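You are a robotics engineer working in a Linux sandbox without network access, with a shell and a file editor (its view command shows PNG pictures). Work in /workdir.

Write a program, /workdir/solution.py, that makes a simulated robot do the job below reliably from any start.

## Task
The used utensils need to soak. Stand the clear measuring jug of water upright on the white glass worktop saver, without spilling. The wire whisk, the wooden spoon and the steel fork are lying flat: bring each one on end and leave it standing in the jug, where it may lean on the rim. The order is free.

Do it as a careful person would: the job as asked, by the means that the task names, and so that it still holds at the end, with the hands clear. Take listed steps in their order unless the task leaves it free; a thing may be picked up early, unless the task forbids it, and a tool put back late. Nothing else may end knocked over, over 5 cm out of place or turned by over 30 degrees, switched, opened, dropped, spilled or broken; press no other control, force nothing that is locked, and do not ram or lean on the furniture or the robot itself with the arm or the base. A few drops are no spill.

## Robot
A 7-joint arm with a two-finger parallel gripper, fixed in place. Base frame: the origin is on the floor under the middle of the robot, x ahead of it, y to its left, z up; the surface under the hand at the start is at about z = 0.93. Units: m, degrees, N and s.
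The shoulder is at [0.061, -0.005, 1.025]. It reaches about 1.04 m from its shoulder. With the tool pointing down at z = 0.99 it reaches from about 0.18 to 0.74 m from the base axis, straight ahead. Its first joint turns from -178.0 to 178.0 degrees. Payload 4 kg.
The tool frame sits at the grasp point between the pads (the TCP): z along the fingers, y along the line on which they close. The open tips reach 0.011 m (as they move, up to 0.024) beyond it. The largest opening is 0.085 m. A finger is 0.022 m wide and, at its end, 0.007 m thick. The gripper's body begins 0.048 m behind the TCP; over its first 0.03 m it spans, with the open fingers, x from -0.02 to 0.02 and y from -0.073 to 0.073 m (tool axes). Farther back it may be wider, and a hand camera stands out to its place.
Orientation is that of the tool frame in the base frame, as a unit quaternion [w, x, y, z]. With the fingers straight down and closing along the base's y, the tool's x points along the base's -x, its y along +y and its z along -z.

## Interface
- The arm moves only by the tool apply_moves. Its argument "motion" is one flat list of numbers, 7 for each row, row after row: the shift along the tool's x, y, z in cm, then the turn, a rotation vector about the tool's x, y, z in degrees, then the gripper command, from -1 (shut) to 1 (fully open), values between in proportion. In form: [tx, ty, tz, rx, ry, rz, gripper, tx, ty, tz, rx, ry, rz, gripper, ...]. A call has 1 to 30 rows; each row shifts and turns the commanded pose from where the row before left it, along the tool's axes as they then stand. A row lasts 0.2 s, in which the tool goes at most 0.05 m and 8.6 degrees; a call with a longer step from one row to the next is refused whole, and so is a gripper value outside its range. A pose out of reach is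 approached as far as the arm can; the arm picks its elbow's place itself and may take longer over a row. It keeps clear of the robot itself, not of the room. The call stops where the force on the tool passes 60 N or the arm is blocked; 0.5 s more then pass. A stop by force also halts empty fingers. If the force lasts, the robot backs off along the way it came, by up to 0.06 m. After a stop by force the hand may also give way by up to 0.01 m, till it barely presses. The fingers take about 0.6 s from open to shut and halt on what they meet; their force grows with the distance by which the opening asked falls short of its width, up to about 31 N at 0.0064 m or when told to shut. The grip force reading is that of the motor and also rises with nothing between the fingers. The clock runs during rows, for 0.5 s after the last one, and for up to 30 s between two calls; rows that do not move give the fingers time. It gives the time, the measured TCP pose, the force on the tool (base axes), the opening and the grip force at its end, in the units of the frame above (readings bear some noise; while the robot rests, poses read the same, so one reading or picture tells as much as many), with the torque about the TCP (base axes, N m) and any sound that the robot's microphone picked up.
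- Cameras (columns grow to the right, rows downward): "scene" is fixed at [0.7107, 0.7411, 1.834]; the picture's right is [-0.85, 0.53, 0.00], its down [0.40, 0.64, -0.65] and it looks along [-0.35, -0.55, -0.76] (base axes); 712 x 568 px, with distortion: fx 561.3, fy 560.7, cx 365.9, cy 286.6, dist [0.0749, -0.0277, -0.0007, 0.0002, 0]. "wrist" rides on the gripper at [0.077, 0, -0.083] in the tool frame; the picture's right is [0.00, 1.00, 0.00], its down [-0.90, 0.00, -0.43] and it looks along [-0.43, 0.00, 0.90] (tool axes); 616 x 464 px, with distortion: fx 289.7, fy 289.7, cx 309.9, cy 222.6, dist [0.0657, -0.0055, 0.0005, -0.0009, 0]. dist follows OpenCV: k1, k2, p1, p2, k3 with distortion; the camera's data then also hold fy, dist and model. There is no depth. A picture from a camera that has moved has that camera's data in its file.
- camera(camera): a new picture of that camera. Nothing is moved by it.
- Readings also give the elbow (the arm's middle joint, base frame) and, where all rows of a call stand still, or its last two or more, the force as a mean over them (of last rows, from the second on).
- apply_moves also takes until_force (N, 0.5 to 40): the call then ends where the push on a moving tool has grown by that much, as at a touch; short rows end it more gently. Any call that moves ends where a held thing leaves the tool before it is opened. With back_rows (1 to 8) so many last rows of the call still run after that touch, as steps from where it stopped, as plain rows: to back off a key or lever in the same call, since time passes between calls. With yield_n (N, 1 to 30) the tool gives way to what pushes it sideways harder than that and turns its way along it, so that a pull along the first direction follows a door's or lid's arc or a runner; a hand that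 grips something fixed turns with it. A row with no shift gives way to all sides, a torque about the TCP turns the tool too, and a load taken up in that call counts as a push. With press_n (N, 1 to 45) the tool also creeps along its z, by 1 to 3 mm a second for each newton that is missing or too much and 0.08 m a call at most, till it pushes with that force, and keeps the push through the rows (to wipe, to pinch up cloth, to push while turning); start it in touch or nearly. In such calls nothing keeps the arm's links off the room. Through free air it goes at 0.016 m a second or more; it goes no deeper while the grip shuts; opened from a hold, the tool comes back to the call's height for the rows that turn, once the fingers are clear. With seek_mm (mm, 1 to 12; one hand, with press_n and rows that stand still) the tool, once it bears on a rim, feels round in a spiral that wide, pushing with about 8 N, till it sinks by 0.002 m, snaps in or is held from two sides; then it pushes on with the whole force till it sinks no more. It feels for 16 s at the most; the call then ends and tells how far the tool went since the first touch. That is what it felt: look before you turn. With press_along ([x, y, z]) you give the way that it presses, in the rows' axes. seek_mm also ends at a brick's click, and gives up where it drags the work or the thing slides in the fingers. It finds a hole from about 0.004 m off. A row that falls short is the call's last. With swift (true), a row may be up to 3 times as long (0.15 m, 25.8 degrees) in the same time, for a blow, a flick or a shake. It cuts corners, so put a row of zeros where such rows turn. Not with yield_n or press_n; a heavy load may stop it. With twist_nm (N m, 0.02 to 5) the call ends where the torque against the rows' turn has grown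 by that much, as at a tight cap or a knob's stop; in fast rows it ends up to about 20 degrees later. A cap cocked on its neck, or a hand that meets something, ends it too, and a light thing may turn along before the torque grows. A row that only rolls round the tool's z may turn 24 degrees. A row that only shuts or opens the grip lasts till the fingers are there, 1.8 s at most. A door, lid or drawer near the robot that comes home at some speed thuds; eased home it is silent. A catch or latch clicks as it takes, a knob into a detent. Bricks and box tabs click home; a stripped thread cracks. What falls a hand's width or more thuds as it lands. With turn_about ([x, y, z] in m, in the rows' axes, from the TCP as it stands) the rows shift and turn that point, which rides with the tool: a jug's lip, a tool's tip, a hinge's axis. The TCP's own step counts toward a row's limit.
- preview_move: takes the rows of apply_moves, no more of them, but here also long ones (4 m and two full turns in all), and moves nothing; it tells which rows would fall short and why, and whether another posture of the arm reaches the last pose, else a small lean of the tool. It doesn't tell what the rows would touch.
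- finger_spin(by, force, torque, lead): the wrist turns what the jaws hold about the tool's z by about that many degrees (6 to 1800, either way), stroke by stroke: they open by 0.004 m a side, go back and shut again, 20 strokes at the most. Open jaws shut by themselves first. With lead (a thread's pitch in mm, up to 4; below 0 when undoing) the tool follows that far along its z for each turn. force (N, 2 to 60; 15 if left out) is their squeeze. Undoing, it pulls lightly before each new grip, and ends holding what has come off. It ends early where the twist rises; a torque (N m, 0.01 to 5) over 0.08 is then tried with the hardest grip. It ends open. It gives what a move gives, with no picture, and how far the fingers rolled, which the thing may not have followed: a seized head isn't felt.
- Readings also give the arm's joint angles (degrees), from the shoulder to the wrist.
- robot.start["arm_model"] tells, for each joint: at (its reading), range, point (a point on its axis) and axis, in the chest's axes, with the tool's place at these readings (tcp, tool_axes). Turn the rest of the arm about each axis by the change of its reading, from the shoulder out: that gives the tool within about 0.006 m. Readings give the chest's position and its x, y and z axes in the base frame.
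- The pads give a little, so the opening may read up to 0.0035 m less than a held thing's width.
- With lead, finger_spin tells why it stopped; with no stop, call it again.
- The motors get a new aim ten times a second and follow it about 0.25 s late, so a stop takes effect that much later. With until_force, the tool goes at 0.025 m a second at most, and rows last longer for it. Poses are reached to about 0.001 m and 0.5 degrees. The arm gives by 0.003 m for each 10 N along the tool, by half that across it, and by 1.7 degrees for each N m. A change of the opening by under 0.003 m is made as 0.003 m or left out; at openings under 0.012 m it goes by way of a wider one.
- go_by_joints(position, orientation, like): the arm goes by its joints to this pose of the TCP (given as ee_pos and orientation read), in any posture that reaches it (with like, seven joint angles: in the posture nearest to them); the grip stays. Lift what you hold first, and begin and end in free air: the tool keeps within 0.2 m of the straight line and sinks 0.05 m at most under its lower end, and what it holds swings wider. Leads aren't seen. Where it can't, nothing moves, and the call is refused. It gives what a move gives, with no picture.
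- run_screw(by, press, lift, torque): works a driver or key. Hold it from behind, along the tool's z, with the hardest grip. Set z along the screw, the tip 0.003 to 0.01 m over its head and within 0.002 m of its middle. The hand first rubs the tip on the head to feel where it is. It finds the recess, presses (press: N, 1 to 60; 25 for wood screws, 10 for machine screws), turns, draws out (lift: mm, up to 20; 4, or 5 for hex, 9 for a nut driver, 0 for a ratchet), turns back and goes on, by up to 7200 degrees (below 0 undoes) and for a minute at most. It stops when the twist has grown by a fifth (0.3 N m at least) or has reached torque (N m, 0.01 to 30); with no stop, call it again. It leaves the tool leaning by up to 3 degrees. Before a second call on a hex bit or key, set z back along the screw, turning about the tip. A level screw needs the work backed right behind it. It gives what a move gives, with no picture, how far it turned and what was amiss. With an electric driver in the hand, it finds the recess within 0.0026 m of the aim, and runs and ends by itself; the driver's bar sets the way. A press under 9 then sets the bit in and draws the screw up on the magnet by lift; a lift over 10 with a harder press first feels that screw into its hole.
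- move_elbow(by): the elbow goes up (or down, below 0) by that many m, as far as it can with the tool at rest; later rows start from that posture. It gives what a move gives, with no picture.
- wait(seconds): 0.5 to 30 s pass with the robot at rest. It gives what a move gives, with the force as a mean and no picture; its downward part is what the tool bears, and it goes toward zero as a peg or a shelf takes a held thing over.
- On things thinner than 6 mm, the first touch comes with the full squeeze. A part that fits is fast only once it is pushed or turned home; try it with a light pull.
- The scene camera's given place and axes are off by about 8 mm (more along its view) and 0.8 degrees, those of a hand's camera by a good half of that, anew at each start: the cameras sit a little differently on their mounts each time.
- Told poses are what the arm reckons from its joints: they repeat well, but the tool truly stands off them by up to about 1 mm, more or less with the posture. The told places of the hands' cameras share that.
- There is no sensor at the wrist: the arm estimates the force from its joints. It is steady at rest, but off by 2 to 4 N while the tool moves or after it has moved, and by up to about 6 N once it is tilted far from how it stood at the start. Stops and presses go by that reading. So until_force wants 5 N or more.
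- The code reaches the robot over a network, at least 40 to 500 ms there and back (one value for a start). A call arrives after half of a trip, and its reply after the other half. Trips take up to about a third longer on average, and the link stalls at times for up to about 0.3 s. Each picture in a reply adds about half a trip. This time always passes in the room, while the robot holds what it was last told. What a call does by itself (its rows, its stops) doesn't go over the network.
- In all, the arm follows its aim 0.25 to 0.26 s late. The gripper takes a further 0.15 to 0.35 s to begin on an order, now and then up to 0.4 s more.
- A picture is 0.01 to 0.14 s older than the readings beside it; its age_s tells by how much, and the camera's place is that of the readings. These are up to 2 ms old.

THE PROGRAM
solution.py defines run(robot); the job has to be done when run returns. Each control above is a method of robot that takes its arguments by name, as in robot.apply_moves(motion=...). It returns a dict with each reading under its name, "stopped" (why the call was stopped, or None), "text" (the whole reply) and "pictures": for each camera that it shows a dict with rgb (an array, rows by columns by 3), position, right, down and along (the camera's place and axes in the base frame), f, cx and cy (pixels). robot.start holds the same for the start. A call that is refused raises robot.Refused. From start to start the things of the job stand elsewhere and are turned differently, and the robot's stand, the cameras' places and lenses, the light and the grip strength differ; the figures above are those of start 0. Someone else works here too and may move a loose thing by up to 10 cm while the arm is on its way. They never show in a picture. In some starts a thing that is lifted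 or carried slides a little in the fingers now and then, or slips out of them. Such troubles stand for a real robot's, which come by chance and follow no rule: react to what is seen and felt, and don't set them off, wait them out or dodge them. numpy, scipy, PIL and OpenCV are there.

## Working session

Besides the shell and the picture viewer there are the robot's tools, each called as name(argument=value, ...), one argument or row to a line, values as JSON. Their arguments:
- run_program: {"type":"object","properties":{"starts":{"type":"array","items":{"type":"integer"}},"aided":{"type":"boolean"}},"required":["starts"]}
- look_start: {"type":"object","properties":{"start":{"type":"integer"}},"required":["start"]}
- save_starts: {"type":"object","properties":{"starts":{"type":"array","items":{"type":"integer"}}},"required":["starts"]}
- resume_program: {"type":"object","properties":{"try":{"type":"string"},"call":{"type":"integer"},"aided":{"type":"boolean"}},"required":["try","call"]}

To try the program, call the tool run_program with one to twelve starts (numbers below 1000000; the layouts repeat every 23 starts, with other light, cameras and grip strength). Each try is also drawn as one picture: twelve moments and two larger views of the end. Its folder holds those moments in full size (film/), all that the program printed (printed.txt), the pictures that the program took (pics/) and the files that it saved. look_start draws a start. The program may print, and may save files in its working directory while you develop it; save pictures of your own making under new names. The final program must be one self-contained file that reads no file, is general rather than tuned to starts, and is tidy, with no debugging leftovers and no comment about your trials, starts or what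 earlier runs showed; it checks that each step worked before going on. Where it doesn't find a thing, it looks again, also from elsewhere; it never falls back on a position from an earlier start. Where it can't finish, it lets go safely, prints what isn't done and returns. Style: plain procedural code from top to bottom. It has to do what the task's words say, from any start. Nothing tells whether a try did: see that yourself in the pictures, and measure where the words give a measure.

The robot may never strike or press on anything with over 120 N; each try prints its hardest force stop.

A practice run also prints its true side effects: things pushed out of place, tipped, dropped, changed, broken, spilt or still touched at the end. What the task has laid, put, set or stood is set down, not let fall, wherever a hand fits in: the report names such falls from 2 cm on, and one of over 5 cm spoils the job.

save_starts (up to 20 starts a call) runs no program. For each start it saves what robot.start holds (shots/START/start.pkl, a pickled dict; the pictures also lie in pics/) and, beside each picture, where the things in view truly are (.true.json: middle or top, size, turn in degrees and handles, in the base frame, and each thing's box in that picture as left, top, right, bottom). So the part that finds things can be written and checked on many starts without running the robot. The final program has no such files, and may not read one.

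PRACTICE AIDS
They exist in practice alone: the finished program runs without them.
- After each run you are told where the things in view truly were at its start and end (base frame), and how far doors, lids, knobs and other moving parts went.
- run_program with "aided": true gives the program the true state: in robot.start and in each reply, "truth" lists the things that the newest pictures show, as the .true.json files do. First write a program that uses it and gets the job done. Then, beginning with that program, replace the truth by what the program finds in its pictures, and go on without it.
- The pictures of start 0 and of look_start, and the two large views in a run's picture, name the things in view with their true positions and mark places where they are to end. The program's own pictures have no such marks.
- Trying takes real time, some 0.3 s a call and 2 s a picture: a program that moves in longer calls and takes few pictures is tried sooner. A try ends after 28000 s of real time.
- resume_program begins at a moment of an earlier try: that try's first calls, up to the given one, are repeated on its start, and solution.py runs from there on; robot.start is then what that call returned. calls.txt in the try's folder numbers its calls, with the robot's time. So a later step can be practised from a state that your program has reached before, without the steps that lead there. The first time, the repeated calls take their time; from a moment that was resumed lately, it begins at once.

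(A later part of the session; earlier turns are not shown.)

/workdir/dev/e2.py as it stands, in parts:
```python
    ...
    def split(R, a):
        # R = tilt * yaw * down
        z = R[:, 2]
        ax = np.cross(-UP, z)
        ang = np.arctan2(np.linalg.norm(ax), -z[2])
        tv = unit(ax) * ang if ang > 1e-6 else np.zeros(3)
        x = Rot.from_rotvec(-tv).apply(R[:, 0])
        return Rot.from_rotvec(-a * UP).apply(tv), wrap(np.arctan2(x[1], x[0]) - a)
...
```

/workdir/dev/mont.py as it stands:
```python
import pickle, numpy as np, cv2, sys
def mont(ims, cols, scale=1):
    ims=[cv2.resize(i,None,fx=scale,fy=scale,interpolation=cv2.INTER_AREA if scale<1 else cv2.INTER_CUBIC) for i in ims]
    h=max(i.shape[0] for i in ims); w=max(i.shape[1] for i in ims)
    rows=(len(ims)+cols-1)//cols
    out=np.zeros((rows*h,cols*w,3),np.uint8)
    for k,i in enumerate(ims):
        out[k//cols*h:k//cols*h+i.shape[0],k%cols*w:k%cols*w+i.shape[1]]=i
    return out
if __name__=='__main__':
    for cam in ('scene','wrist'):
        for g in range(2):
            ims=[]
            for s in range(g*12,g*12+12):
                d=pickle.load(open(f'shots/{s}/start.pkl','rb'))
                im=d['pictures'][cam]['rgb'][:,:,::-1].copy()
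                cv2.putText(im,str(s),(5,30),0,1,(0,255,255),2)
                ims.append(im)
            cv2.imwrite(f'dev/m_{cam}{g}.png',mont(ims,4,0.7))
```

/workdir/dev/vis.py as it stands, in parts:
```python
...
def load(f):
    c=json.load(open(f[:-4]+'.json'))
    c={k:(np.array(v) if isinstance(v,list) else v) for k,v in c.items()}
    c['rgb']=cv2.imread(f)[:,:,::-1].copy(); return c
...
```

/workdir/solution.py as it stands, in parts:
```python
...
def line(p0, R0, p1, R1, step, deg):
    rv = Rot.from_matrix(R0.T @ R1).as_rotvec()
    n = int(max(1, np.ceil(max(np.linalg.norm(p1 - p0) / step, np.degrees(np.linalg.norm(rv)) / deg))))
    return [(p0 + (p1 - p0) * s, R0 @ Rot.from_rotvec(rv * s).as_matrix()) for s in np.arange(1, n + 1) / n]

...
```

View /workdir/dev/a.png

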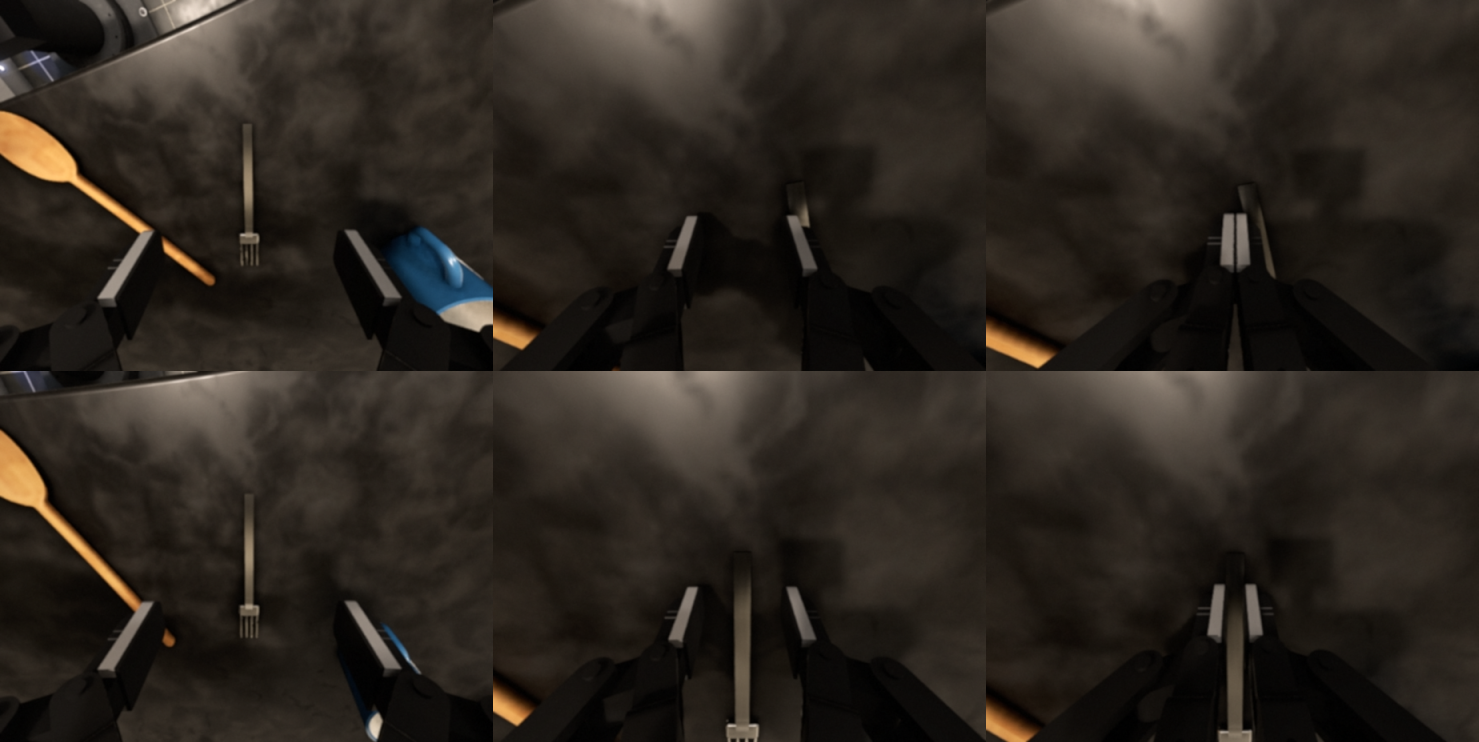

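```bash
cd /workdir
python3 - <<'E'
import pickle,numpy as np
d=pickle.load(open('/workdir/shots/4/start.pkl','rb'))
m=d['arm_model']; print(m['range']); P=np.array(m['point']); print(P.round(4), m['tcp'])
print([np.linalg.norm(P[a]-P[b]).round(4) for a,b in((1,3),(3,5))], np.linalg.norm(P[5]-m['tcp']))
print({k:(v if k!='rgb' else v.shape) for k,v in d['pictures']['wrist'].items()})
E
cat > dev/core.py <<'E'
import numpy as np
import cv2
from scipy.optimize import least_squares
from scipy.spatial.transform import Rotation as Rot

UP = np.array([0.0, 0.0, 1.0])
SHOULDER = np.array([0.06, 0.0, 1.025])
ARM = 0.722                 # shoulder to wrist, with the elbow still a little bent
HAND = 0.312                # wrist to TCP
CAMERA = np.array([0.077, 0.0, -0.083])
CAMERA_PITCH = 25.5
WORKTOP = 0.93
SAVER_TOP = WORKTOP + 0.007

state = {}


# ---------------------------------------------------------------- geometry

def unit(v):
    return np.asarray(v, float) / np.linalg.norm(v)


def wrap(degrees):
    return (degrees + 180.0) % 360.0 - 180.0


def heading(degrees):
    return np.array([np.cos(np.radians(degrees)), np.sin(np.radians(degrees)), 0.0])


def bearing(v):
    return np.degrees(np.arctan2(v[1], v[0]))


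def azimuth(p):
    return bearing(p - SHOULDER)


def radius(p):
    return np.hypot(*(p - SHOULDER)[:2])


def polar(a, r, z):
    return level(SHOULDER + heading(a) * r, z)


def level(p, z):
    return np.array([p[0], p[1], z])


def turn(axis, degrees):
    return Rot.from_rotvec(unit(axis) * np.radians(degrees)).as_matrix()


def axes(x, z):
    """The frame with exactly this x axis whose z axis comes nearest to z."""
    y = unit(np.cross(z, x))
    return np.column_stack([unit(x), y, np.cross(unit(x), y)])


def tip_over(direction, degrees):
    """The turn that leans UP towards a level direction."""
    return turn(np.cross(UP, direction), degrees)


def downward(p, yaw):
    """Fingers down at p, slanted away from the shoulder as far as the reach demands."""
    for slant in range(0, 45):
        R = tip_over(-heading(azimuth(p)), slant) @ axes(heading(yaw), -UP)
        if np.linalg.norm(p - HAND * R[:, 2] - SHOULDER) <= ARM:
            break
    return R


def slant_of(R):
    return np.degrees(np.arccos(np.clip(-R[2, 2], -1, 1)))


# ---------------------------------------------------------------- motion

def pose():
    w, x, y, z = state["reading"]["orientation"]
    return np.array(state["reading"]["ee_pos"], float), Rot.from_quat([x, y, z, w]).as_matrix()


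def follow(way, **how):
    """Go through a list of tool poses; tell whether the last one was reached."""
    p0, R0 = pose()
    rows = []
    for p, R in way:
        spin = np.degrees(Rot.from_matrix(R0.T @ R).as_rotvec())
        rows.append([*(R0.T @ (p - p0) * 100), *spin, state["grip"]])
        p0, R0 = p, R
    for first in range(0, len(rows), 30):
        motion = [float(v) for row in rows[first:first + 30] for v in row]
        state["reading"] = state["robot"].apply_moves(motion=motion, **how)
        if state["reading"]["stopped"] or not arrived(*way[min(first + 29, len(way) - 1)]):
            return False
    return True


def arrived(p, R):
    p0, R0 = pose()
    return np.linalg.norm(p - p0) < 0.008 and Rot.from_matrix(R0.T @ R).magnitude() < 0.06


def travel(path, step=0.04, turn_step=8.0, **how):
    """Follow path(s) for s from 0 to 1 in rows no longer than the given steps."""
    fine = [path(s) for s in np.linspace(0, 1, 21)]
    rows = max(max(np.linalg.norm(p1 - p0) / step,
                   np.degrees(Rot.from_matrix(R0.T @ R1).magnitude()) / turn_step)
               for (p0, R0), (p1, R1) in zip(fine, fine[1:]))
    count = max(1, int(np.ceil(rows * 20)))
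    return follow([path((k + 1) / count) for k in range(count)], **how)


def move(p1, R1=None, **how):
    """Go in a straight line."""
    p0, R0 = pose()
    spin = Rot.from_matrix(R0.T @ (R0 if R1 is None else R1)).as_rotvec()
    return travel(lambda s: (p0 + (p1 - p0) * s, R0 @ Rot.from_rotvec(spin * s).as_matrix()), **how)


def polar_terms(p, R):
    """A pose as azimuth, radius, height, and the tool's yaw and slant relative to that azimuth."""
    R = turn(UP, -azimuth(p)) @ R
    hinge = np.cross(-UP, R[:, 2])
    slant = hinge / max(np.linalg.norm(hinge), 1e-9) * np.radians(slant_of(R))
    yaw = bearing(Rot.from_rotvec(-slant).apply(R[:, 0]))
    return np.array([azimuth(p), radius(p), p[2], yaw, *slant])


def swing(p1, R1, **how):
    """Go round the shoulder, never winding the last joint past its stop."""
    a, b = polar_terms(*pose()), polar_terms(p1, R1)
    if abs(a[3]) > 140 and a[3] * state["reading"]["joint angles"][6] < 0:
        a[3] -= 360 * np.sign(a[3])
    if abs(a[3]) > 140 and abs(wrap(b[3] - a[3])) < 30:
        b[3] = a[3] + wrap(b[3] - a[3])

    def path(s):
        t = a + (b - a) * s
        R = turn(UP, t[0]) @ Rot.from_rotvec(t[4:]).as_matrix() @ axes(heading(t[3]), -UP)
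        return polar(*t[:3]), R
    return travel(path, **how)


def fingers(width):
    state["grip"] = float(np.clip(width / 0.085 * 2 - 1, -1, 1))
    follow([pose()] * 2)


def holding():
    return state["reading"]["opening"] > 0.002


def view_pose(eye, target, top):
    """The tool pose that puts the wrist camera at eye, looking at target, picture's top towards top."""
    along = unit(target - eye)
    R = axes(top - along * (top @ along), along) @ turn([0, 1, 0], CAMERA_PITCH)
    return eye - R @ CAMERA, R


def survey_pose(a):
    return view_pose(polar(a, 0.40, 1.39), polar(a, 0.455, WORKTOP), heading(a))


def go_home(a):
    """Take up the survey pose at this azimuth, with the elbow upright."""
    p, R = survey_pose(a)
    x, y, z, w = (float(v) for v in Rot.from_matrix(R).as_quat())
    state["reading"] = state["robot"].go_by_joints(
        position=[float(v) for v in p], orientation=[w, x, y, z], like=[float(a), -11, 0, 82, 0, 77, 0])
E
cat > dev/e3.py <<'E'

import pickle
LOG = []
def things():
    return {t["name"]: t for t in state["truth"]}
def snap(tag, cam="wrist"):
    r = state["robot"].camera(camera=cam)
    state["truth"] = r["truth"]
    c = dict(r["pictures"][cam]); c["rgb"] = cv2.imencode(".png", c["rgb"])[1]
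    LOG.append(dict(tag=tag, cam=c, truth=r["truth"], pose=pose(), opening=state["reading"]["opening"], which=cam))
    return c
def brief(tag):
    r = state["reading"]
    print(tag, "t", r["time"], np.round(r["ee_pos"], 3), "F", r["contact_force"], "open", r["opening"], "q", np.round(r["joint angles"]).astype(int), (r["stopped"] or "")[:60])
def must(ok, tag):
    if not ok: brief("!! " + tag)
    return ok
def report(tag, jug, names=("fork", "wooden spoon", "whisk")):
    T = {t["name"]: t for t in state["reading"]["truth"]}
    out = "%s F%s" % (tag, state["reading"]["contact_force"])
    Q = turn(UP, -azimuth(jug))
    for n in names:
        if n not in T: continue
        t = T[n]; c = Q @ (np.array(t["centre"]) - jug)
        if np.hypot(*c[:2]) > 0.2: continue
        out += " | %s r%.0f a%.0f z%.0f" % (n[:2], np.hypot(*c[:2]) * 1000, bearing(c), c[2] * 1000)
        if n != "fork":
            h = Q @ (np.array(t["handles"][0]) - jug) - c
            out += " lean%.0f to%.0f" % (np.degrees(np.arctan2(np.hypot(*h[:2]), h[2])), bearing(h))
        else: out += " ft%s" % (np.round((np.array(t["foot_top_z"]) - jug[2]) * 1000).astype(int))
    if "measuring jug" in T:
        t = T["measuring jug"]; c = np.array(t["centre"]) - 0.0145 * heading(t["yaw"]) - jug
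        out += " | jug %s %s" % (np.round(c[:2] * 1000).astype(int), t["tilt"])
    print(out)

UT = {
 "fork": dict(grasp=-0.073, fetch=(-0.05, 0.02), foot=(0.095, 0.0005), slope=0.0, ball=0.0, width=0.010, come=-12, side=5, enter=(0.012, 5), ends=(0.030, 5), lean=11.0, sag=1.5),
 "wooden spoon": dict(grasp=-0.065, fetch=(-0.11, 0.03), foot=(0.150, 0.008), slope=0.0, ball=0.0, width=0.013, come=-60, side=-67, enter=(0.020, -67), ends=(0.029, -67), lean=7.5, sag=1.5),
 "whisk": dict(grasp=-0.085, fetch=(-0.10, -0.04), foot=(0.100, 0.027), slope=4.0, ball=0.0445, width=0.020, come=-35, side=45, enter=(0.008, 150), ends=(0.009, -165), lean=24.0, sag=0.5)}

def true_pose(name):
    t = things()[name]
    return level(np.array(t["centre"]), WORKTOP), t["yaw"]

def grasp_pose(c, yaw, at, opening):
    g = c + heading(yaw) * at + UP * 0.024
    R = downward(g, yaw + 180)
    corners = np.array([[x, y, z] for x in (-0.011, 0.011) for y, z in ((opening / 2 + 0.005, 0.023), (0.01, 0.024))])
    depth = max((corners * [1, s, 1] @ -R[2]).max() for s in (1, -1))
    return g + UP * (depth - 0.024) - level(R[:, 2], 0) * 0.02, R

def pick(name, at):
    u = UT[name]
    c, yaw = true_pose(name)
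    fingers(0.085)
    for k in range(4):
        g, R = grasp_pose(c, yaw, at, u["width"] + 0.022)
        hp = level(g, 1.09)
        must(swing(hp, downward(hp, yaw + 180)), "hover"); snap("high " + name)
        if name not in things(): snap("s", "scene")
        c, yaw = true_pose(name)
        g, R = grasp_pose(c, yaw, at, u["width"] + 0.022)
        must(move(g + UP * 0.035, downward(g + UP * 0.035, yaw + 180), step=0.025), "low"); snap("low " + name)
        if name not in things(): snap("s", "scene")
        c2, yaw2 = true_pose(name)
        if np.linalg.norm(c2 - c) < 0.005: break
        print("MOVED", name, c2 - c); c, yaw = c2, yaw2
        move(level(pose()[0], 1.06))
    state["grip"] = (u["width"] + 0.022) / 0.085 * 2 - 1
    follow([pose()] * 3)
    must(move(g, R, step=0.004, until_force=9), "descent")
    fingers(0); brief("shut " + name); snap("shut " + name)
    p, R = pose()
    a = heading(yaw)
    held = dict(foot=R.T @ (c + a * u["foot"][0] + UP * u["foot"][1] - p), axis=R.T @ (-a * np.cos(np.radians(u["slope"])) - UP * np.sin(np.radians(u["slope"]))), centre=R.T @ (np.array(things().get(name, dict(centre=c))["centre"]) - p))
    return held if holding() else None

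def fetch(name):
    c, yaw = true_pose(name)
    at = min(UT[name]["fetch"], key=lambda s: radius(c + heading(yaw) * s))
    if not pick(name, at): return
    p, R = pose()
    others = [true_pose(n) for n in UT if n != name and n in state["lying"]] if False else []
    to = polar(azimuth(p), radius(p) - (radius(c + heading(yaw) * UT[name]["grasp"]) - 0.665), WORKTOP + 0.0245)
    R1 = downward(to, yaw + 180)
    move(p + UP * 0.012 - heading(azimuth(p)) * 0.01, step=0.005); move(to + UP * 0.012, R1, step=0.015); move(to, R1, step=0.003, until_force=9)
    fingers(0.032); move(level(to, 1.06)); brief("fetched"); snap("s", "scene")

def inhand(name, held, tag):
    T = {t["name"]: t for t in state["reading"]["truth"]}
    if name not in T: return
    p, R = pose(); t = T[name]
    print(" ", tag, "in hand d(mm)", np.round((R.T @ (np.array(t["centre"]) - p) - held["centre"]) * 1000, 1), "open", state["reading"]["opening"])

def stand(name, held, jug):
    u = UT[name]; az = azimuth(jug)
    sag = turn([0, 1, 0], u["sag"])
    foot, axis = sag @ held["foot"], sag @ held["axis"]
    def hold(at, lean):
        R = axes(tip_over(heading(az + u["side"]), lean) @ UP, heading(az + u["come"])) @ axes(axis, [0, 0, 1]).T
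        return at - R @ foot, R
    def spot(where, z):
        return jug + heading(az + where[1]) * where[0] + UP * (0.004 + u["ball"] + z)
    p, R = pose()
    a = az + 33; hs = heading(a - 60)
    L = -foot[0] + u["ball"]
    up = polar(azimuth(p), min(radius(p), 0.60), 1.08)
    t = polar_terms(p, R)
    for k, (q, Q) in enumerate(((p + UP * 0.02 - heading(azimuth(p)) * 0.008, R), (up, downward(up, bearing(R[:, 0]))), (polar(a, 0.48, 1.08), axes(heading(a + t[3]), -UP)), (polar(a, 0.48, 1.08), axes(hs, -UP)), (polar(a, 0.48, jug[2] + 0.2 + L), axes(UP, hs)))):
        ok = swing(q, Q, step=0.03 if k else 0.008)
        if not holding():
            brief("LOST %d" % k); swing(polar(a, 0.46, 1.15), axes(hs, -UP)); return False
        must(ok, "carry %d" % k)
        if k == 1: snap("lifted " + name)
        if k in (1, 3): inhand(name, held, "k%d" % k)
    snap("staged " + name); snap("staged " + name, "scene"); follow([pose()]); inhand(name, held, "staged")
    q, Q = hold(spot(u["enter"], 0.20), 0)
    must(swing(q - heading(az + u["come"]) * 0.08, Q, step=0.03), "near"); must(move(q, Q, step=0.02), "over")
    if not holding():
        brief("LOST over"); return False
    inhand(name, held, "over")
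    first = 0.0 if u["ball"] else 1.0
    def path(s):
        w = min(1, s * 1.6) * first
        at = spot(u["enter"], 0) * (1 - w) + spot(u["ends"], 0) * w + UP * (0.20 - 0.188 * s)
        return hold(at, u["lean"] * s * (1 if first else 0.35))
    must(travel(path, step=0.007, until_force=8), "enter"); report("entered", jug)
    p, R = pose()
    touched = not move(p - UP * 0.024, step=0.0015, until_force=7)
    z = (pose()[0] + pose()[1] @ foot - spot(u["ends"], 0))[2]
    report("touch %s %.1fmm" % (touched, z * 1000), jug); inhand(name, held, "touch")
    move(pose()[0] + UP * 0.003, step=0.002)
    if not first:
        p, R = pose(); at0 = p + R @ foot; at1 = level(spot(u["ends"], 0), at0[2] - 0.002)
        must(travel(lambda s: hold(at0 + (at1 - at0) * s, u["lean"] * (0.35 + 0.65 * s)), step=0.008, until_force=8), "lean")
    report("ready", jug)
    fingers(u["width"] + (0.05 if u["ball"] else 0.02)); report("open", jug)
    p, R = pose()
    must(move(p - R[:, 2] * 0.05 + UP * 0.005, step=0.006, until_force=8), "away"); report("away", jug)
    move(p - R[:, 2] * 0.05 + UP * 0.06 - heading(az + u["come"]) * 0.10, step=0.03)
    must(swing(polar(a, 0.46, 1.22), axes(hs, -UP)), "back")
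    return True

def look_jug(jug, tag):
    state["grip"] = 1.0
    e = heading(azimuth(jug))
    must(swing(*view_pose(jug - e * 0.19 + UP * 0.42, jug + UP * 0.07, e)), "look"); brief("look"); snap(tag); follow([pose()])

def true_jug():
    t = things()["measuring jug"]
    return level(np.array(t["centre"]) - 0.0145 * heading(t["yaw"]), t["foot_top_z"][0]), t["yaw"]

def place_jug(saver):
    c, hy = true_jug(); az = azimuth(c); e = heading(az)
    fingers(0.085)
    must(swing(*view_pose(c + UP * 0.36 - e * 0.03, c, e)), "jugtop"); snap("jug top")
    for k in range(3):
        c, hy = true_jug()
        rad = heading(hy + 125)
        x = np.cross(UP, rad)
        R = axes(x if x @ e > 0 else -x, -UP - rad * 0.1); z = R[:, 2]
        g = c + rad * 0.0575 + UP * 0.145 + z * 0.012
        must(swing(g - z * 0.045, R), "jug above"); snap("jug low")
        if np.linalg.norm(true_jug()[0] - c) < 0.004: break
        print("MOVED jug", true_jug()[0] - c)
    fingers(0.04)
    must(move(g, R, step=0.005, until_force=8), "jug descent")
    fingers(0); brief("jug shut")
    goal = level(saver, WORKTOP); goal -= heading(azimuth(goal)) * max(0, radius(goal) - 0.68)
    Q = turn(UP, azimuth(goal) + 172 - hy - 125)
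    g2, R2 = goal + Q @ (g - c), Q @ R
    ok = move(g + UP * 0.022, R, step=0.005) and swing(g2 + UP * 0.022, R2, step=0.015, turn_step=4)
    brief("jug over %s" % ok)
    if not holding():
        fingers(0.04); move(pose()[0] + UP * 0.08); snap("s", "scene"); return False
    move(g2 - UP * 0.004, R2, step=0.002, until_force=7); brief("jug down")
    fingers(0.04)
    move(g2 - R2[:, 2] * 0.06 + UP * 0.007, R2, step=0.015)
    move(g2 - R2[:, 2] * 0.06 + UP * 0.05 - heading(azimuth(goal)) * 0.15, R2)
    look_jug(goal + UP * 0.007, "jug placed")
    print("jug off goal", np.round((true_jug()[0] - goal) * 1000), "yaw", wrap(true_jug()[1] - azimuth(goal)))
    return True

def job(robot):
    state.update(robot=robot, reading=robot.start, grip=1.0, truth=robot.start["truth"])
    go_home(60)
    for k, a in enumerate((60, 25, -10, -45)):
        if k: swing(*survey_pose(a))
        snap("survey")
    snap("s", "scene")
    saver = np.array(things()["glass worktop saver"]["centre"]); az = azimuth(saver)
    for r, z, top in ((0.42, 1.33, 80), (0.42, 1.33, -80)):
        must(swing(*view_pose(polar(az, r, z), polar(az, radius(saver) - 0.12, WORKTOP), heading(az + top))), "calib"); snap("calib")
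    go_home(az); snap("calib"); snap("s", "scene")
    for k in range(3):
        if place_jug(saver): break
    for name in UT:
        for k in range(4):
            jug = level(true_jug()[0], SAVER_TOP)
            snap("s", "scene")
            c, yaw = true_pose(name)
            if slant_of(grasp_pose(c, yaw, UT[name]["grasp"], 0.03)[1]) > 2.5:
                swing(*survey_pose(azimuth(jug) + 33)); fetch(name)
            else: swing(*survey_pose(azimuth(jug) + 33))
            held = pick(name, UT[name]["grasp"])
            done = held and stand(name, held, jug)
            if not held: move(level(pose()[0], 1.06)); swing(*survey_pose(azimuth(jug) + 33))
            if abs(state["reading"]["joint angles"][2]) > 25 or abs(state["reading"]["joint angles"][4]) > 60: go_home(azimuth(jug) + 20)
            look_jug(jug, "after " + name); report("after", jug)
            if done: break
    state["reading"] = robot.wait(seconds=8); report("end", jug)

def run(robot):
    try: job(robot)
    finally: pickle.dump(LOG, open("log.pkl", "wb"))
E
cat dev/core.py dev/e3.py > solution.py; python3 -c "import solution"
```

```text
[[-175.0, 175.0], [-126.0, 126.0], [-175.0, 175.0], [2.0, 145.0], [-175.0, 175.0], [-117.0, 117.0], [-175.0, 175.0]]
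[[ 0.06    0.     -0.1284]
 [ 0.0645 -0.003   0.    ]
 [ 0.0844  0.0155  0.2087]
 [ 0.0939  0.0412  0.4174]
 [ 0.2003  0.1972  0.5058]
 [ 0.2568  0.2747  0.5508]
 [ 0.2567  0.2749  0.3833]] [0.2567, 0.2749, 0.2413]
[np.float64(0.4208), np.float64(0.3144)] 0.30950008077543373
{'position': array([0.1794, 0.2748, 1.3491]), 'right': array([-3.e-04,  1.e+00,  6.e-04]), 'down': array([ 0.9032, -0.    ,  0.4292]), 'along': array([ 4.292e-01,  7.000e-04, -9.032e-01]), 'f': 289.7, 'cx': 309.9, 'cy': 222.6, 'fy': 289.7, 'dist': array([ 0.0657, -0.0055,  0.0005, -0.0009,  0.    ]), 'model': 'radial', 'age_s': 0.046, 'rgb': (464, 616, 3)}
```

run_program(
  starts=[14],
  aided=true,
)

```text
start 14: the program ran to its end; ended at 268 s after 146 calls; force stops 0; side effects: none; picture: runs/011_start14/film.png
truly, at the start (base frame, m): measuring jug middle [0.424, -0.161, 1.002], turned -17.0 degrees; glass worktop saver middle [0.768, -0.175, 0.933], turned -179.0 degrees; whisk middle [0.561, 0.13, 0.957], turned 19.0 degrees; wooden spoon middle [0.49, 0.323, 0.938], turned -4.0 degrees; fork middle [0.571, 0.467, 0.935], turned -113.0 degrees
truly, at the end (base frame, m): measuring jug middle [0.733, -0.154, 1.009], turned 34.0 degrees; glass worktop saver middle [0.768, -0.175, 0.933], turned -179.0 degrees; whisk middle [0.717, -0.12, 1.063], turned -101.0 degrees; wooden spoon middle [0.73, -0.213, 1.087], turned 93.0 degrees; fork middle [0.749, -0.167, 1.027], turned 114.0 degrees; upper microwave door middle [0.614, -0.516, 1.314], turned to 0.0 degrees (shut 0.0, open 100.0); lower microwave door middle [0.575, -0.513, 1.062], turned to 0.0 degrees (shut 0.0, open 100.0)
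truly, parts that move: upper microwave door turns from 0 (shut) to 100 (open) degrees: 0 at the start, 0 to 0 on the way, 0 at the end; lower microwave door turns from 0 (shut) to 100 (open) degrees: 0 at the start, 0 to 0 on the way, 0 at the end; lower microwave power dial turns from 0 (shut) to 180 (open) degrees: 180 at the start, 180 to 180 on the way, 180 at the end; lower microwave timer dial turns from 0 (shut) to 300 (open) degrees: 0 at the start, 0 to 0 on the way, 0 at the end; blind slat turns from -2 (shut) to 62 (open) degrees: 0 at the start, 0 to 0 on the way, 0 at the end; blind slat turns from -2 (shut) to 62 (open) degrees: 0 at the start, 0 to 0 on the way, 0 at the end; blind slat turns from -2 (shut) to 62 (open) degrees: 0 at the start, 0 to 0 on the way, 0 at the end; blind slat turns from -2 (shut) to 62 (open) degrees: 0 at the start, 0 to 0 on the way, 0 at the end
 -6] 
after F[-0.6, 1.8, 1.7] | fo r38 a5 z97 ft[  4 190] | jug [0 0] 0
shut wooden spoon t 152.2 [0.426 0.328 0.955] F [1.6, 1.8, 1.4] open 0.0125 q [ 34  30 -13  85   8  66 128] 
  k1 in hand d(mm) [-0.1  0.   0.1] open 0.0125
  k3 in hand d(mm) [-1.2 -0.5  0.4] open 0.0125
  staged in hand d(mm) [-1.7 -0.7 -0.7] open 0.0125
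  over in hand d(mm) [-1.2 -0.3 -0.1] open 0.0125
entered F[1.3, 0.6, 1.2] | fo r38 a5 z97 ft[  4 190] | wo r46 a-66 z163 lean11 to-71 | jug [0 0] 0
touch True -0.1mm F[1.3, -0.6, 1.1] | fo r38 a5 z97 ft[  4 190] | wo r45 a-67 z151 lean11 to-66 | jug [0 0] 0
  touch in hand d(mm) [-1.6  0.2 -1.2] open 0.0125
ready F[1.0, -0.6, 0.3] | fo r38 a5 z97 ft[  4 190] | wo r44 a-67 z154 lean12 to-67 | jug [0 0] 0
open F[0.9, -0.4, 0.5] | fo r38 a5 z97 ft[  4 190] | wo r51 a-66 z149 lean16 to-66 | jug [0 0] 0
away F[0.7, -1.1, 1.1] | fo r38 a5 z97 ft[  4 190] | wo r51 a-66 z149 lean16 to-66 | jug [0 0] 0
look t 196.0 [ 0.558 -0.121  1.246] F [-2.4, 0.7, 1.1] open 0.0853 q [ 13  -8  23 100   9  34  -7] 
after F[-2.5, 0.8, 1.4] | fo r38 a5 z97 ft[  4 190] | wo r51 a-66 z149 lean16 to-66 | jug [0 0] 0
shut whisk t 213.7 [0.481 0.102 0.955] F [-1.2, -0.2, 1.3] open 0.0204 q [  22   22   13   97   -6   62 -168] 
  k1 in hand d(mm) [-0.2  0.   0.6] open 0.0204
  k3 in hand d(mm) [-0.1 -0.3 -0.1] open 0.0204
  staged in hand d(mm) [-0.6 -0.6 -1. ] open 0.0204
  over in hand d(mm) [-0.9 -0.2 -0.4] open 0.0204
entered F[-0.2, 0.8, 1.3] | fo r38 a5 z97 ft[  4 190] | wo r51 a-66 z149 lean16 to-66 | wh r20 a101 z158 lean11 to17 | jug [0 0] 0
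touch True 1.0mm F[0.0, 1.0, 3.2] | fo r38 a5 z97 ft[  4 190] | wo r51 a-66 z149 lean16 to-66 | wh r19 a101 z147 lean11 to17 | jug [0 0] 0
  touch in hand d(mm) [-1.  -0.7 -0.9] open 0.0204
ready F[-1.2, -0.3, 0.9] | fo r38 a5 z97 ft[  4 189] | wo r52 a-66 z149 lean15 to-65 | wh r34 a66 z140 lean26 to34 | jug [0 0] 0
open F[-0.5, 0.0, 1.2] | fo r38 a5 z97 ft[  4 189] | wo r51 a-66 z149 lean16 to-66 | wh r44 a64 z155 lean40 to41 | jug [0 0] 0
away F[1.4, 1.5, 2.2] | fo r37 a3 z96 ft[  4 188] | wo r51 a-65 z149 lean15 to-65 | wh r52 a95 z154 lean39 to68 | jug [0 0] 0
look t 258.5 [ 0.558 -0.121  1.246] F [-0.2, -0.7, 0.4] open 0.0853 q [-10  -7   3 100   1  34  -1] 
after F[-0.3, -0.9, 0.8] | fo r28 a4 z90 ft[  4 177] | wo r52 a-66 z150 lean14 to-68 | wh r42 a109 z126 lean27 to79 | jug [0 0] 0
end F[-0.2, -0.9, 0.9] | fo r28 a4 z90 ft[  4 177] | wo r52 a-66 z150 lean14 to-68 | wh r42 a109 z126 lean27 to79 | jug [0 0] 0
```

```bash
cd /workdir && head -24 runs/011_start14/printed.txt | cut -c1-200; ls runs/011_start14; cat > dev/showlog.py <<'E'
import sys,pickle,cv2,numpy as np; sys.path.insert(0,'dev')
from mont import mont
L=pickle.load(open(sys.argv[1]+'/log.pkl','rb'))
if len(sys.argv)==2: print([(k,l['tag']) for k,l in enumerate(L)])
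else:
    ims=[]
    for k in map(int,sys.argv[2].split(',')):
        im=cv2.imdecode(L[k]['cam']['rgb'],1)[:,:,::-1].copy(); cv2.putText(im,'%d %s'%(k,L[k]['tag']),(5,20),0,.6,(0,255,255),2); ims.append(im)
    cv2.imwrite('dev/a.png',mont(ims,3,float(sys.argv[3]) if len(sys.argv)>3 else 1))
E
python3 dev/showlog.py runs/011_start14
```

```text
jug shut t 40.1 [ 0.393 -0.104  1.063] F [-1.5, 1.9, -1.3] open 0.0036 q [ -9   4   5 100   4  74  31] 
jug over True t 47.0 [ 0.668 -0.143  1.085] F [-0.3, 0.5, -6.5] open 0.0036 q [-14  43  -3  37   3  95  80] 
jug down t 50.1 [ 0.667 -0.142  1.07 ] F [-0.5, -0.4, -4.6] open 0.0036 q [-14  42  -3  41   3  91  80] stopped in row 13: the force on the tool changed by as much 
look t 59.1 [ 0.558 -0.122  1.246] F [-0.2, 1.2, -1.3] open 0.0853 q [-16  -7  -2 100  -1  33   1] 
jug off goal [1. 1. 7.] yaw 47.883810759358425
shut fork t 75.2 [0.563 0.448 0.955] F [0.2, 0.9, 0.4] open 0.0088 q [ 37  60 -23  27  20  94  20] 
fetched t 82.9 [0.492 0.385 1.06 ] F [-1.1, -0.2, -1.1] open 0.0316 q [ 31  42 -27  47  18  95  16] 
shut fork t 93.2 [0.529 0.472 0.955] F [0.2, 1.8, 1.7] open 0.0092 q [ 40  58 -23  31  20  93  15] 
  k1 in hand d(mm) [ 0.  -0.4 -0.3] open 0.0092
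  k3 in hand d(mm) [-0.1  0.3 -0.2] open 0.0092
  staged in hand d(mm) [-0.6 -0.7 -0.5] open 0.0092
  over in hand d(mm) [-1.5 -0.2 -1.2] open 0.0092
entered F[-1.3, 0.4, 0.7] | fo r36 a14 z110 ft[ 17 204] | jug [0 0] 0
touch True 5.2mm F[-0.2, 1.5, 3.7] | fo r35 a16 z104 ft[ 10 197] | jug [0 0] 0
  touch in hand d(mm) [-0.9 -0.5 -1.5] open 0.0088
ready F[0.4, 0.8, 1.6] | fo r36 a14 z106 ft[ 13 200] | jug [0 0] 0
open F[-0.1, 1.1, 1.9] | fo r38 a5 z97 ft[  4 190] | jug [0 0] 0
away F[-0.9, -0.5, 1.2] | fo r38 a5 z97 ft[  4 190] | jug [0 0] 0
look t 134.5 [ 0.556 -0.121  1.246] F [-0.9, 1.3, 2.0] open 0.0853 q [  6  -8  16 100   7  34  -6] 
after F[-0.6, 1.8, 1.7] | fo r38 a5 z97 ft[  4 190] | jug [0 0] 0
shut wooden spoon t 152.2 [0.426 0.328 0.955] F [1.6, 1.8, 1.4] open 0.0125 q [ 34  30 -13  85   8  66 128] 
  k1 in hand d(mm) [-0.1  0.   0.1] open 0.0125
  k3 in hand d(mm) [-1.2 -0.5  0.4] open 0.0125
  staged in hand d(mm) [-1.7 -0.7 -0.7] open 0.0125
calls.txt
film
film.png
log.pkl
pics
printed.txt
solution.py
[(0, 'survey'), (1, 'survey'), (2, 'survey'), (3, 'survey'), (4, 's'), (5, 'calib'), (6, 'calib'), (7, 'calib'), (8, 's'), (9, 'jug top'), (10, 'jug low'), (11, 'jug placed'), (12, 's'), (13, 'high fork'), (14, 'low fork'), (15, 'shut fork'), (16, 's'), (17, 'high fork'), (18, 'low fork'), (19, 'shut fork'), (20, 'lifted fork'), (21, 'staged fork'), (22, 'staged fork'), (23, 'after fork'), (24, 's'), (25, 'high wooden spoon'), (26, 'low wooden spoon'), (27, 'shut wooden spoon'), (28, 'lifted wooden spoon'), (29, 'staged wooden spoon'), (30, 'staged wooden spoon'), (31, 'after wooden spoon'), (32, 's'), (33, 'high whisk'), (34, 'low whisk'), (35, 'shut whisk'), (36, 'lifted whisk'), (37, 'staged whisk'), (38, 'staged whisk'), (39, 'after whisk')]
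```

View /workdir/runs/011_start14/film.png

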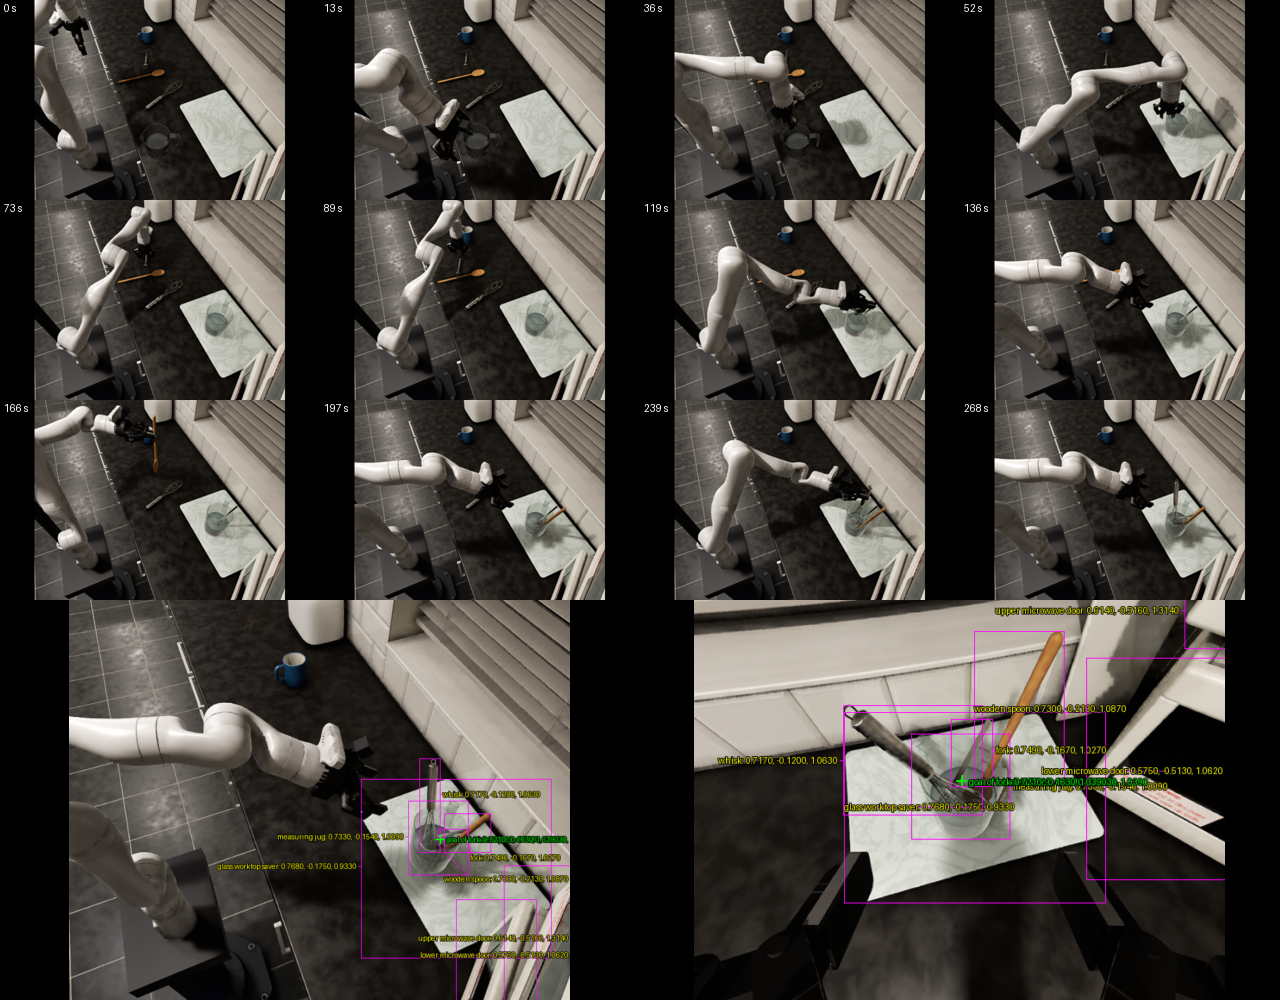

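```bash
cd /workdir && tail -22 runs/011_start14/calls.txt | cut -c1-100; cat > dev/e4.py <<'E'

def rep(tag):
    T = {t["name"]: t for t in state["reading"]["truth"]}
    t = T["whisk"]; j = T["measuring jug"]
    jug = level(np.array(j["centre"]) - 0.0145 * heading(j["yaw"]), SAVER_TOP)
    Q = turn(UP, -azimuth(jug) - 45)
    c = Q @ (np.array(t["centre"]) - jug); h = Q @ (np.array(t["handles"][0]) - jug)
    p, R = pose()
    print(tag, state["reading"]["time"], "open", state["reading"]["opening"], "c", np.round(c * 1000), "h", np.round(h * 1000), t["foot_top_z"], t["tilt"], t["yaw"], "tcp", np.round(Q @ (p - jug) * 1000), "h_tool", np.round(R.T @ (np.array(t["handles"][0]) - p) * 1000), state["reading"]["contact_force"])
def run(robot):
    state.update(robot=robot, reading=robot.start, grip=-1.0)
    robot.camera(camera="scene"); follow([pose()]); rep("start")
    for w in (0.021, 0.024, 0.028, 0.034, 0.040, 0.046, 0.052, 0.060, 0.070, 0.085):
        fingers(w); rep("w")
    robot.camera(camera="wrist")
    for k in range(3):
        state["reading"] = robot.wait(seconds=2); rep("wait")
E
cat dev/core.py dev/e4.py > solution.py
```

```text
125 216.6 s apply_moves
126 216.7 s camera
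127 218.1 s apply_moves
128 221.7 s apply_moves
129 224.7 s apply_moves
130 224.8 s camera
131 225.0 s camera
132 225.9 s apply_moves
133 229.4 s apply_moves
134 231.2 s apply_moves
135 239.4 s apply_moves
136 242.6 s apply_moves
137 243.6 s apply_moves
138 246.2 s apply_moves
139 248.0 s apply_moves
140 251.4 s apply_moves
141 252.8 s apply_moves
142 256.1 s apply_moves
143 258.5 s apply_moves
144 258.6 s camera
145 259.5 s apply_moves
146 268.1 s wait
```

resume_program(
  try="011_start14",
  call=138,
  aided=true,
)

```text
start 14: the program ran to its end; ended at 270 s after 16 calls; force stops 0; side effects: none; picture: runs/012_start14/film.png
truly, at the start (base frame, m): measuring jug middle [0.424, -0.161, 1.002], turned -17.0 degrees; glass worktop saver middle [0.768, -0.175, 0.933], turned -179.0 degrees; whisk middle [0.561, 0.13, 0.957], turned 19.0 degrees; wooden spoon middle [0.49, 0.323, 0.938], turned -4.0 degrees; fork middle [0.571, 0.467, 0.935], turned -113.0 degrees
truly, at the end (base frame, m): measuring jug middle [0.733, -0.154, 1.009], turned 34.0 degrees; glass worktop saver middle [0.768, -0.175, 0.933], turned -179.0 degrees; whisk middle [0.749, -0.154, 1.067], turned -165.0 degrees; wooden spoon middle [0.73, -0.212, 1.086], turned 101.0 degrees; fork middle [0.758, -0.169, 1.033], turned 150.0 degrees; blind slat middle [1.045, -0.09, 1.2], turned to 0.0 degrees (shut -2.0, open 62.0); blind slat middle [1.045, -0.09, 1.244], turned to 0.0 degrees (shut -2.0, open 62.0); blind slat middle [1.045, -0.09, 1.288], turned to 0.0 degrees (shut -2.0, open 62.0); blind slat middle [1.045, -0.09, 1.332], turned to 0.0 degrees (shut -2.0, open 62.0); blind slat middle [1.045, -0.09, 1.376], turned to 0.0 degrees (shut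 -2.0, open 62.0); blind slat middle [1.045, -0.09, 1.42], turned to 0.0 degrees (shut -2.0, open 62.0); blind slat middle [1.045, -0.09, 1.464], turned to 0.0 degrees (shut -2.0, open 62.0); chopping board middle [0.921, -0.505, 1.096], turned 180.0 degrees
truly, parts that move: upper microwave door turns from 0 (shut) to 100 (open) degrees: 0 at the start, 0 to 0 on the way, 0 at the end; lower microwave door turns from 0 (shut) to 100 (open) degrees: 0 at the start, 0 to 0 on the way, 0 at the end; blind slat turns from -2 (shut) to 62 (open) degrees: 0 at the start, 0 to 0 on the way, 0 at the end; blind slat turns from -2 (shut) to 62 (open) degrees: 0 at the start, 0 to 0 on the way, 0 at the end; blind slat turns from -2 (shut) to 62 (open) degrees: 0 at the start, 0 to 0 on the way, 0 at the end; blind slat turns from -2 (shut) to 62 (open) degrees: 0 at the start, 0 to 0 on the way, 0 at the end; blind slat turns from -2 (shut) to 62 (open) degrees: 0 at the start, 0 to 0 on the way, 0 at the end; blind slat turns from -2 (shut) to 62 (open) degrees: 0 at the start, 0 to 0 on the way, 0 at the end
start 247.1 open 0.0204 c [ 31.  13. 140.] h [ 66.   5. 213.] [0.933, 1.221] 90 -140.0 tcp [ 66.  15. 220.] h_tool [-7. -1. 11.] [-1.1, -0.3, 0.8]
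w 248.7 open 0.0204 c [ 36.  12. 154.] h [ 72.   1. 226.] [0.947, 1.236] 88 -146.0 tcp [ 66.  15. 220.] h_tool [ 7. -0. 15.] [-0.3, -0.6, 1.8]
w 250.1 open 0.0239 c [ 30.  10. 160.] h [ 75.   0. 227.] [0.957, 1.236] 87 -145.0 tcp [ 66.  15. 220.] h_tool [ 9. -2. 16.] [0.1, -0.4, 1.6]
w 251.5 open 0.028 c [ 31.   9. 157.] h [ 75.   0. 224.] [0.954, 1.233] 88 -145.0 tcp [ 66.  15. 220.] h_tool [ 7. -4. 16.] [-0.1, -0.2, 1.3]
w 252.8 open 0.034 c [ 32.   9. 154.] h [ 78.  -1. 221.] [0.952, 1.23] 87 -145.0 tcp [ 66.  15. 220.] h_tool [ 5. -7. 18.] [0.0, -0.4, 1.6]
w 254.2 open 0.04 c [ 34.   8. 153.] h [ 80.  -3. 219.] [0.952, 1.229] 86 -147.0 tcp [ 66.  15. 220.] h_tool [  4. -10.  20.] [0.2, -0.4, 1.6]
w 255.6 open 0.0461 c [ 46.  -4. 155.] h [100. -23. 212.] [0.96, 1.224] 79 -157.0 tcp [ 66.  15. 220.] h_tool [  4. -27.  43.] [-0.3, -0.6, 1.8]
w 257.0 open 0.0519 c [ 28.  -8. 130.] h [ 70. -29. 196.] [0.921, 1.212] 73 -165.0 tcp [ 66.  15. 220.] h_tool [-23.  -6.  44.] [0.0, -0.4, 1.7]
w 258.8 open 0.0601 c [ 28.  -8. 130.] h [ 70. -29. 196.] [0.921, 1.212] 73 -165.0 tcp [ 66.  15. 220.] h_tool [-23.  -6.  44.] [-0.4, -0.4, 1.7]
w 260.1 open 0.07 c [ 28.  -8. 130.] h [ 70. -29. 196.] [0.921, 1.212] 73 -165.0 tcp [ 66.  15. 220.] h_tool [-23.  -6.  44.] [-0.1, -0.4, 1.7]
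w 261.6 open 0.0853 c [ 28.  -8. 130.] h [ 70. -29. 196.] [0.921, 1.212] 73 -165.0 tcp [ 66.  15. 220.] h_tool [-23.  -6.  44.] [-0.1, -0.7, 1.6]
wait 264.3 open 0.0853 c [ 28.  -8. 130.] h [ 70. -29. 196.] [0.921, 1.212] 73 -165.0 tcp [ 66.  15. 220.] h_tool [-23.  -6.  44.] [-0.3, -0.7, 1.7]
wait 266.9 open 0.0853 c [ 28.  -8. 130.] h [ 70. -29. 196.] [0.921, 1.212] 73 -165.0 tcp [ 66.  15. 220.] h_tool [-23.  -6.  44.] [-0.1, -0.5, 1.7]
wait 269.5 open 0.0853 c [ 28.  -8. 130.] h [ 70. -29. 196.] [0.921, 1.212] 73 -165.0 tcp [ 66.  15. 220.] h_tool [-23.  -6.  44.] [-0.2, -0.6, 1.9]
```

```bash
cd /workdir && python3 - <<'E'
s=open('dev/e4.py').read()
i=s.index('    for w in')
open('dev/e4b.py','w').write(s[:i].replace('t["foot_top_z"], t["tilt"], t["yaw"], "tcp", np.round(Q @ (p - jug) * 1000), ','').replace(', state["reading"]["contact_force"])',')')+'''    p, R = pose()
    move(p + R[:, 0] * 0.04, step=0.01); rep("raised")
    fingers(0.028); rep("loose")
    for k in range(12):
        follow([pose()]); rep("t")
    for k in range(3):
        state["reading"] = robot.wait(seconds=4); rep("wait")
''')
E
cat dev/core.py dev/e4b.py > solution.py
```

```text
(no output)
```

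resume_program(
  try="011_start14",
  call=138,
  aided=true,
)

```text
start 14: the program ran to its end; ended at 274 s after 19 calls; force stops 0; side effects: none; picture: runs/013_start14/film.png
truly, at the start (base frame, m): measuring jug middle [0.424, -0.161, 1.002], turned -17.0 degrees; glass worktop saver middle [0.768, -0.175, 0.933], turned -179.0 degrees; whisk middle [0.561, 0.13, 0.957], turned 19.0 degrees; wooden spoon middle [0.49, 0.323, 0.938], turned -4.0 degrees; fork middle [0.571, 0.467, 0.935], turned -113.0 degrees
truly, at the end (base frame, m): measuring jug middle [0.733, -0.154, 1.009], turned 34.0 degrees; glass worktop saver middle [0.768, -0.175, 0.933], turned -179.0 degrees; whisk middle [0.748, -0.156, 1.068], turned -163.0 degrees; wooden spoon middle [0.732, -0.212, 1.087], turned 100.0 degrees; fork middle [0.759, -0.169, 1.034], turned 151.0 degrees; blind slat middle [1.045, -0.09, 1.2], turned to 0.0 degrees (shut -2.0, open 62.0); blind slat middle [1.045, -0.09, 1.244], turned to 0.0 degrees (shut -2.0, open 62.0); blind slat middle [1.045, -0.09, 1.288], turned to 0.0 degrees (shut -2.0, open 62.0); blind slat middle [1.045, -0.09, 1.332], turned to 0.0 degrees (shut -2.0, open 62.0); blind slat middle [1.045, -0.09, 1.376], turned to 0.0 degrees (shut -2.0, open 62.0); blind slat middle [1.045, -0.09, 1.42], turned to 0.0 degrees (shut -2.0, open 62.0); blind slat middle [1.045, -0.09, 1.464], turned to 0.0 degrees (shut -2.0, open 62.0); blind slat middle [1.045, -0.09, 1.508], turned to 0.0 degrees (shut -2.0, open 62.0); chopping board middle [0.921, -0.505, 1.096], turned 180.0 degrees
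truly, parts that move: blind slat turns from -2 (shut) to 62 (open) degrees: 0 at the start, 0 to 0 on the way, 0 at the end; blind slat turns from -2 (shut) to 62 (open) degrees: 0 at the start, 0 to 0 on the way, 0 at the end; blind slat turns from -2 (shut) to 62 (open) degrees: 0 at the start, 0 to 0 on the way, 0 at the end; blind slat turns from -2 (shut) to 62 (open) degrees: 0 at the start, 0 to 0 on the way, 0 at the end; blind slat turns from -2 (shut) to 62 (open) degrees: 0 at the start, 0 to 0 on the way, 0 at the end; blind slat turns from -2 (shut) to 62 (open) degrees: 0 at the start, 0 to 0 on the way, 0 at the end; blind slat turns from -2 (shut) to 62 (open) degrees: 0 at the start, 0 to 0 on the way, 0 at the end; blind slat turns from -2 (shut) to 62 (open) degrees: 0 at the start, 0 to 0 on the way, 0 at the end
start 247.1 open 0.0204 c [ 31.  13. 140.] h [ 66.   5. 213.] h_tool [-7. -1. 11.]
raised 249.5 open 0.0204 c [ 47.  15. 177.] h [ 82.   8. 249.] h_tool [-7. -1. 10.]
loose 250.9 open 0.0284 c [ 29.  12. 161.] h [ 73.   3. 229.] h_tool [-29.  -0.  13.]
t 251.7 open 0.0284 c [ 30.  10. 160.] h [ 73.   3. 229.] h_tool [-29.  -0.  13.]
t 252.5 open 0.0284 c [ 29.   9. 159.] h [ 72.   1. 227.] h_tool [-31.   0.  15.]
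t 253.3 open 0.0284 c [ 30.   4. 160.] h [ 73.  -2. 227.] h_tool [-31.  -0.  19.]
t 254.1 open 0.0284 c [ 30.   4. 160.] h [ 73.  -3. 227.] h_tool [-31.   0.  20.]
t 254.8 open 0.0284 c [ 32.   2. 160.] h [ 79.  -9. 225.] h_tool [-31.  -5.  27.]
t 255.7 open 0.0284 c [ 42. -11. 157.] h [ 99. -28. 213.] h_tool [-35. -25.  48.]
t 256.4 open 0.0284 c [ 42. -11. 157.] h [ 99. -28. 213.] h_tool [-35. -25.  48.]
t 257.3 open 0.0284 c [ 26.  -9. 131.] h [ 72. -25. 196.] h_tool [-61.  -8.  40.]
t 258.1 open 0.0284 c [ 26.  -9. 131.] h [ 72. -25. 196.] h_tool [-61.  -8.  40.]
t 258.9 open 0.0284 c [ 26.  -9. 131.] h [ 72. -25. 196.] h_tool [-61.  -8.  40.]
t 259.6 open 0.0284 c [ 26.  -9. 131.] h [ 72. -25. 196.] h_tool [-61.  -8.  40.]
t 260.4 open 0.0284 c [ 26.  -9. 131.] h [ 72. -25. 196.] h_tool [-61.  -8.  40.]
wait 265.0 open 0.0284 c [ 26.  -9. 131.] h [ 72. -25. 196.] h_tool [-61.  -8.  40.]
wait 269.6 open 0.0284 c [ 26.  -9. 131.] h [ 72. -25. 196.] h_tool [-61.  -8.  40.]
wait 274.2 open 0.0284 c [ 26.  -9. 131.] h [ 72. -25. 196.] h_tool [-61.  -8.  40.]
```

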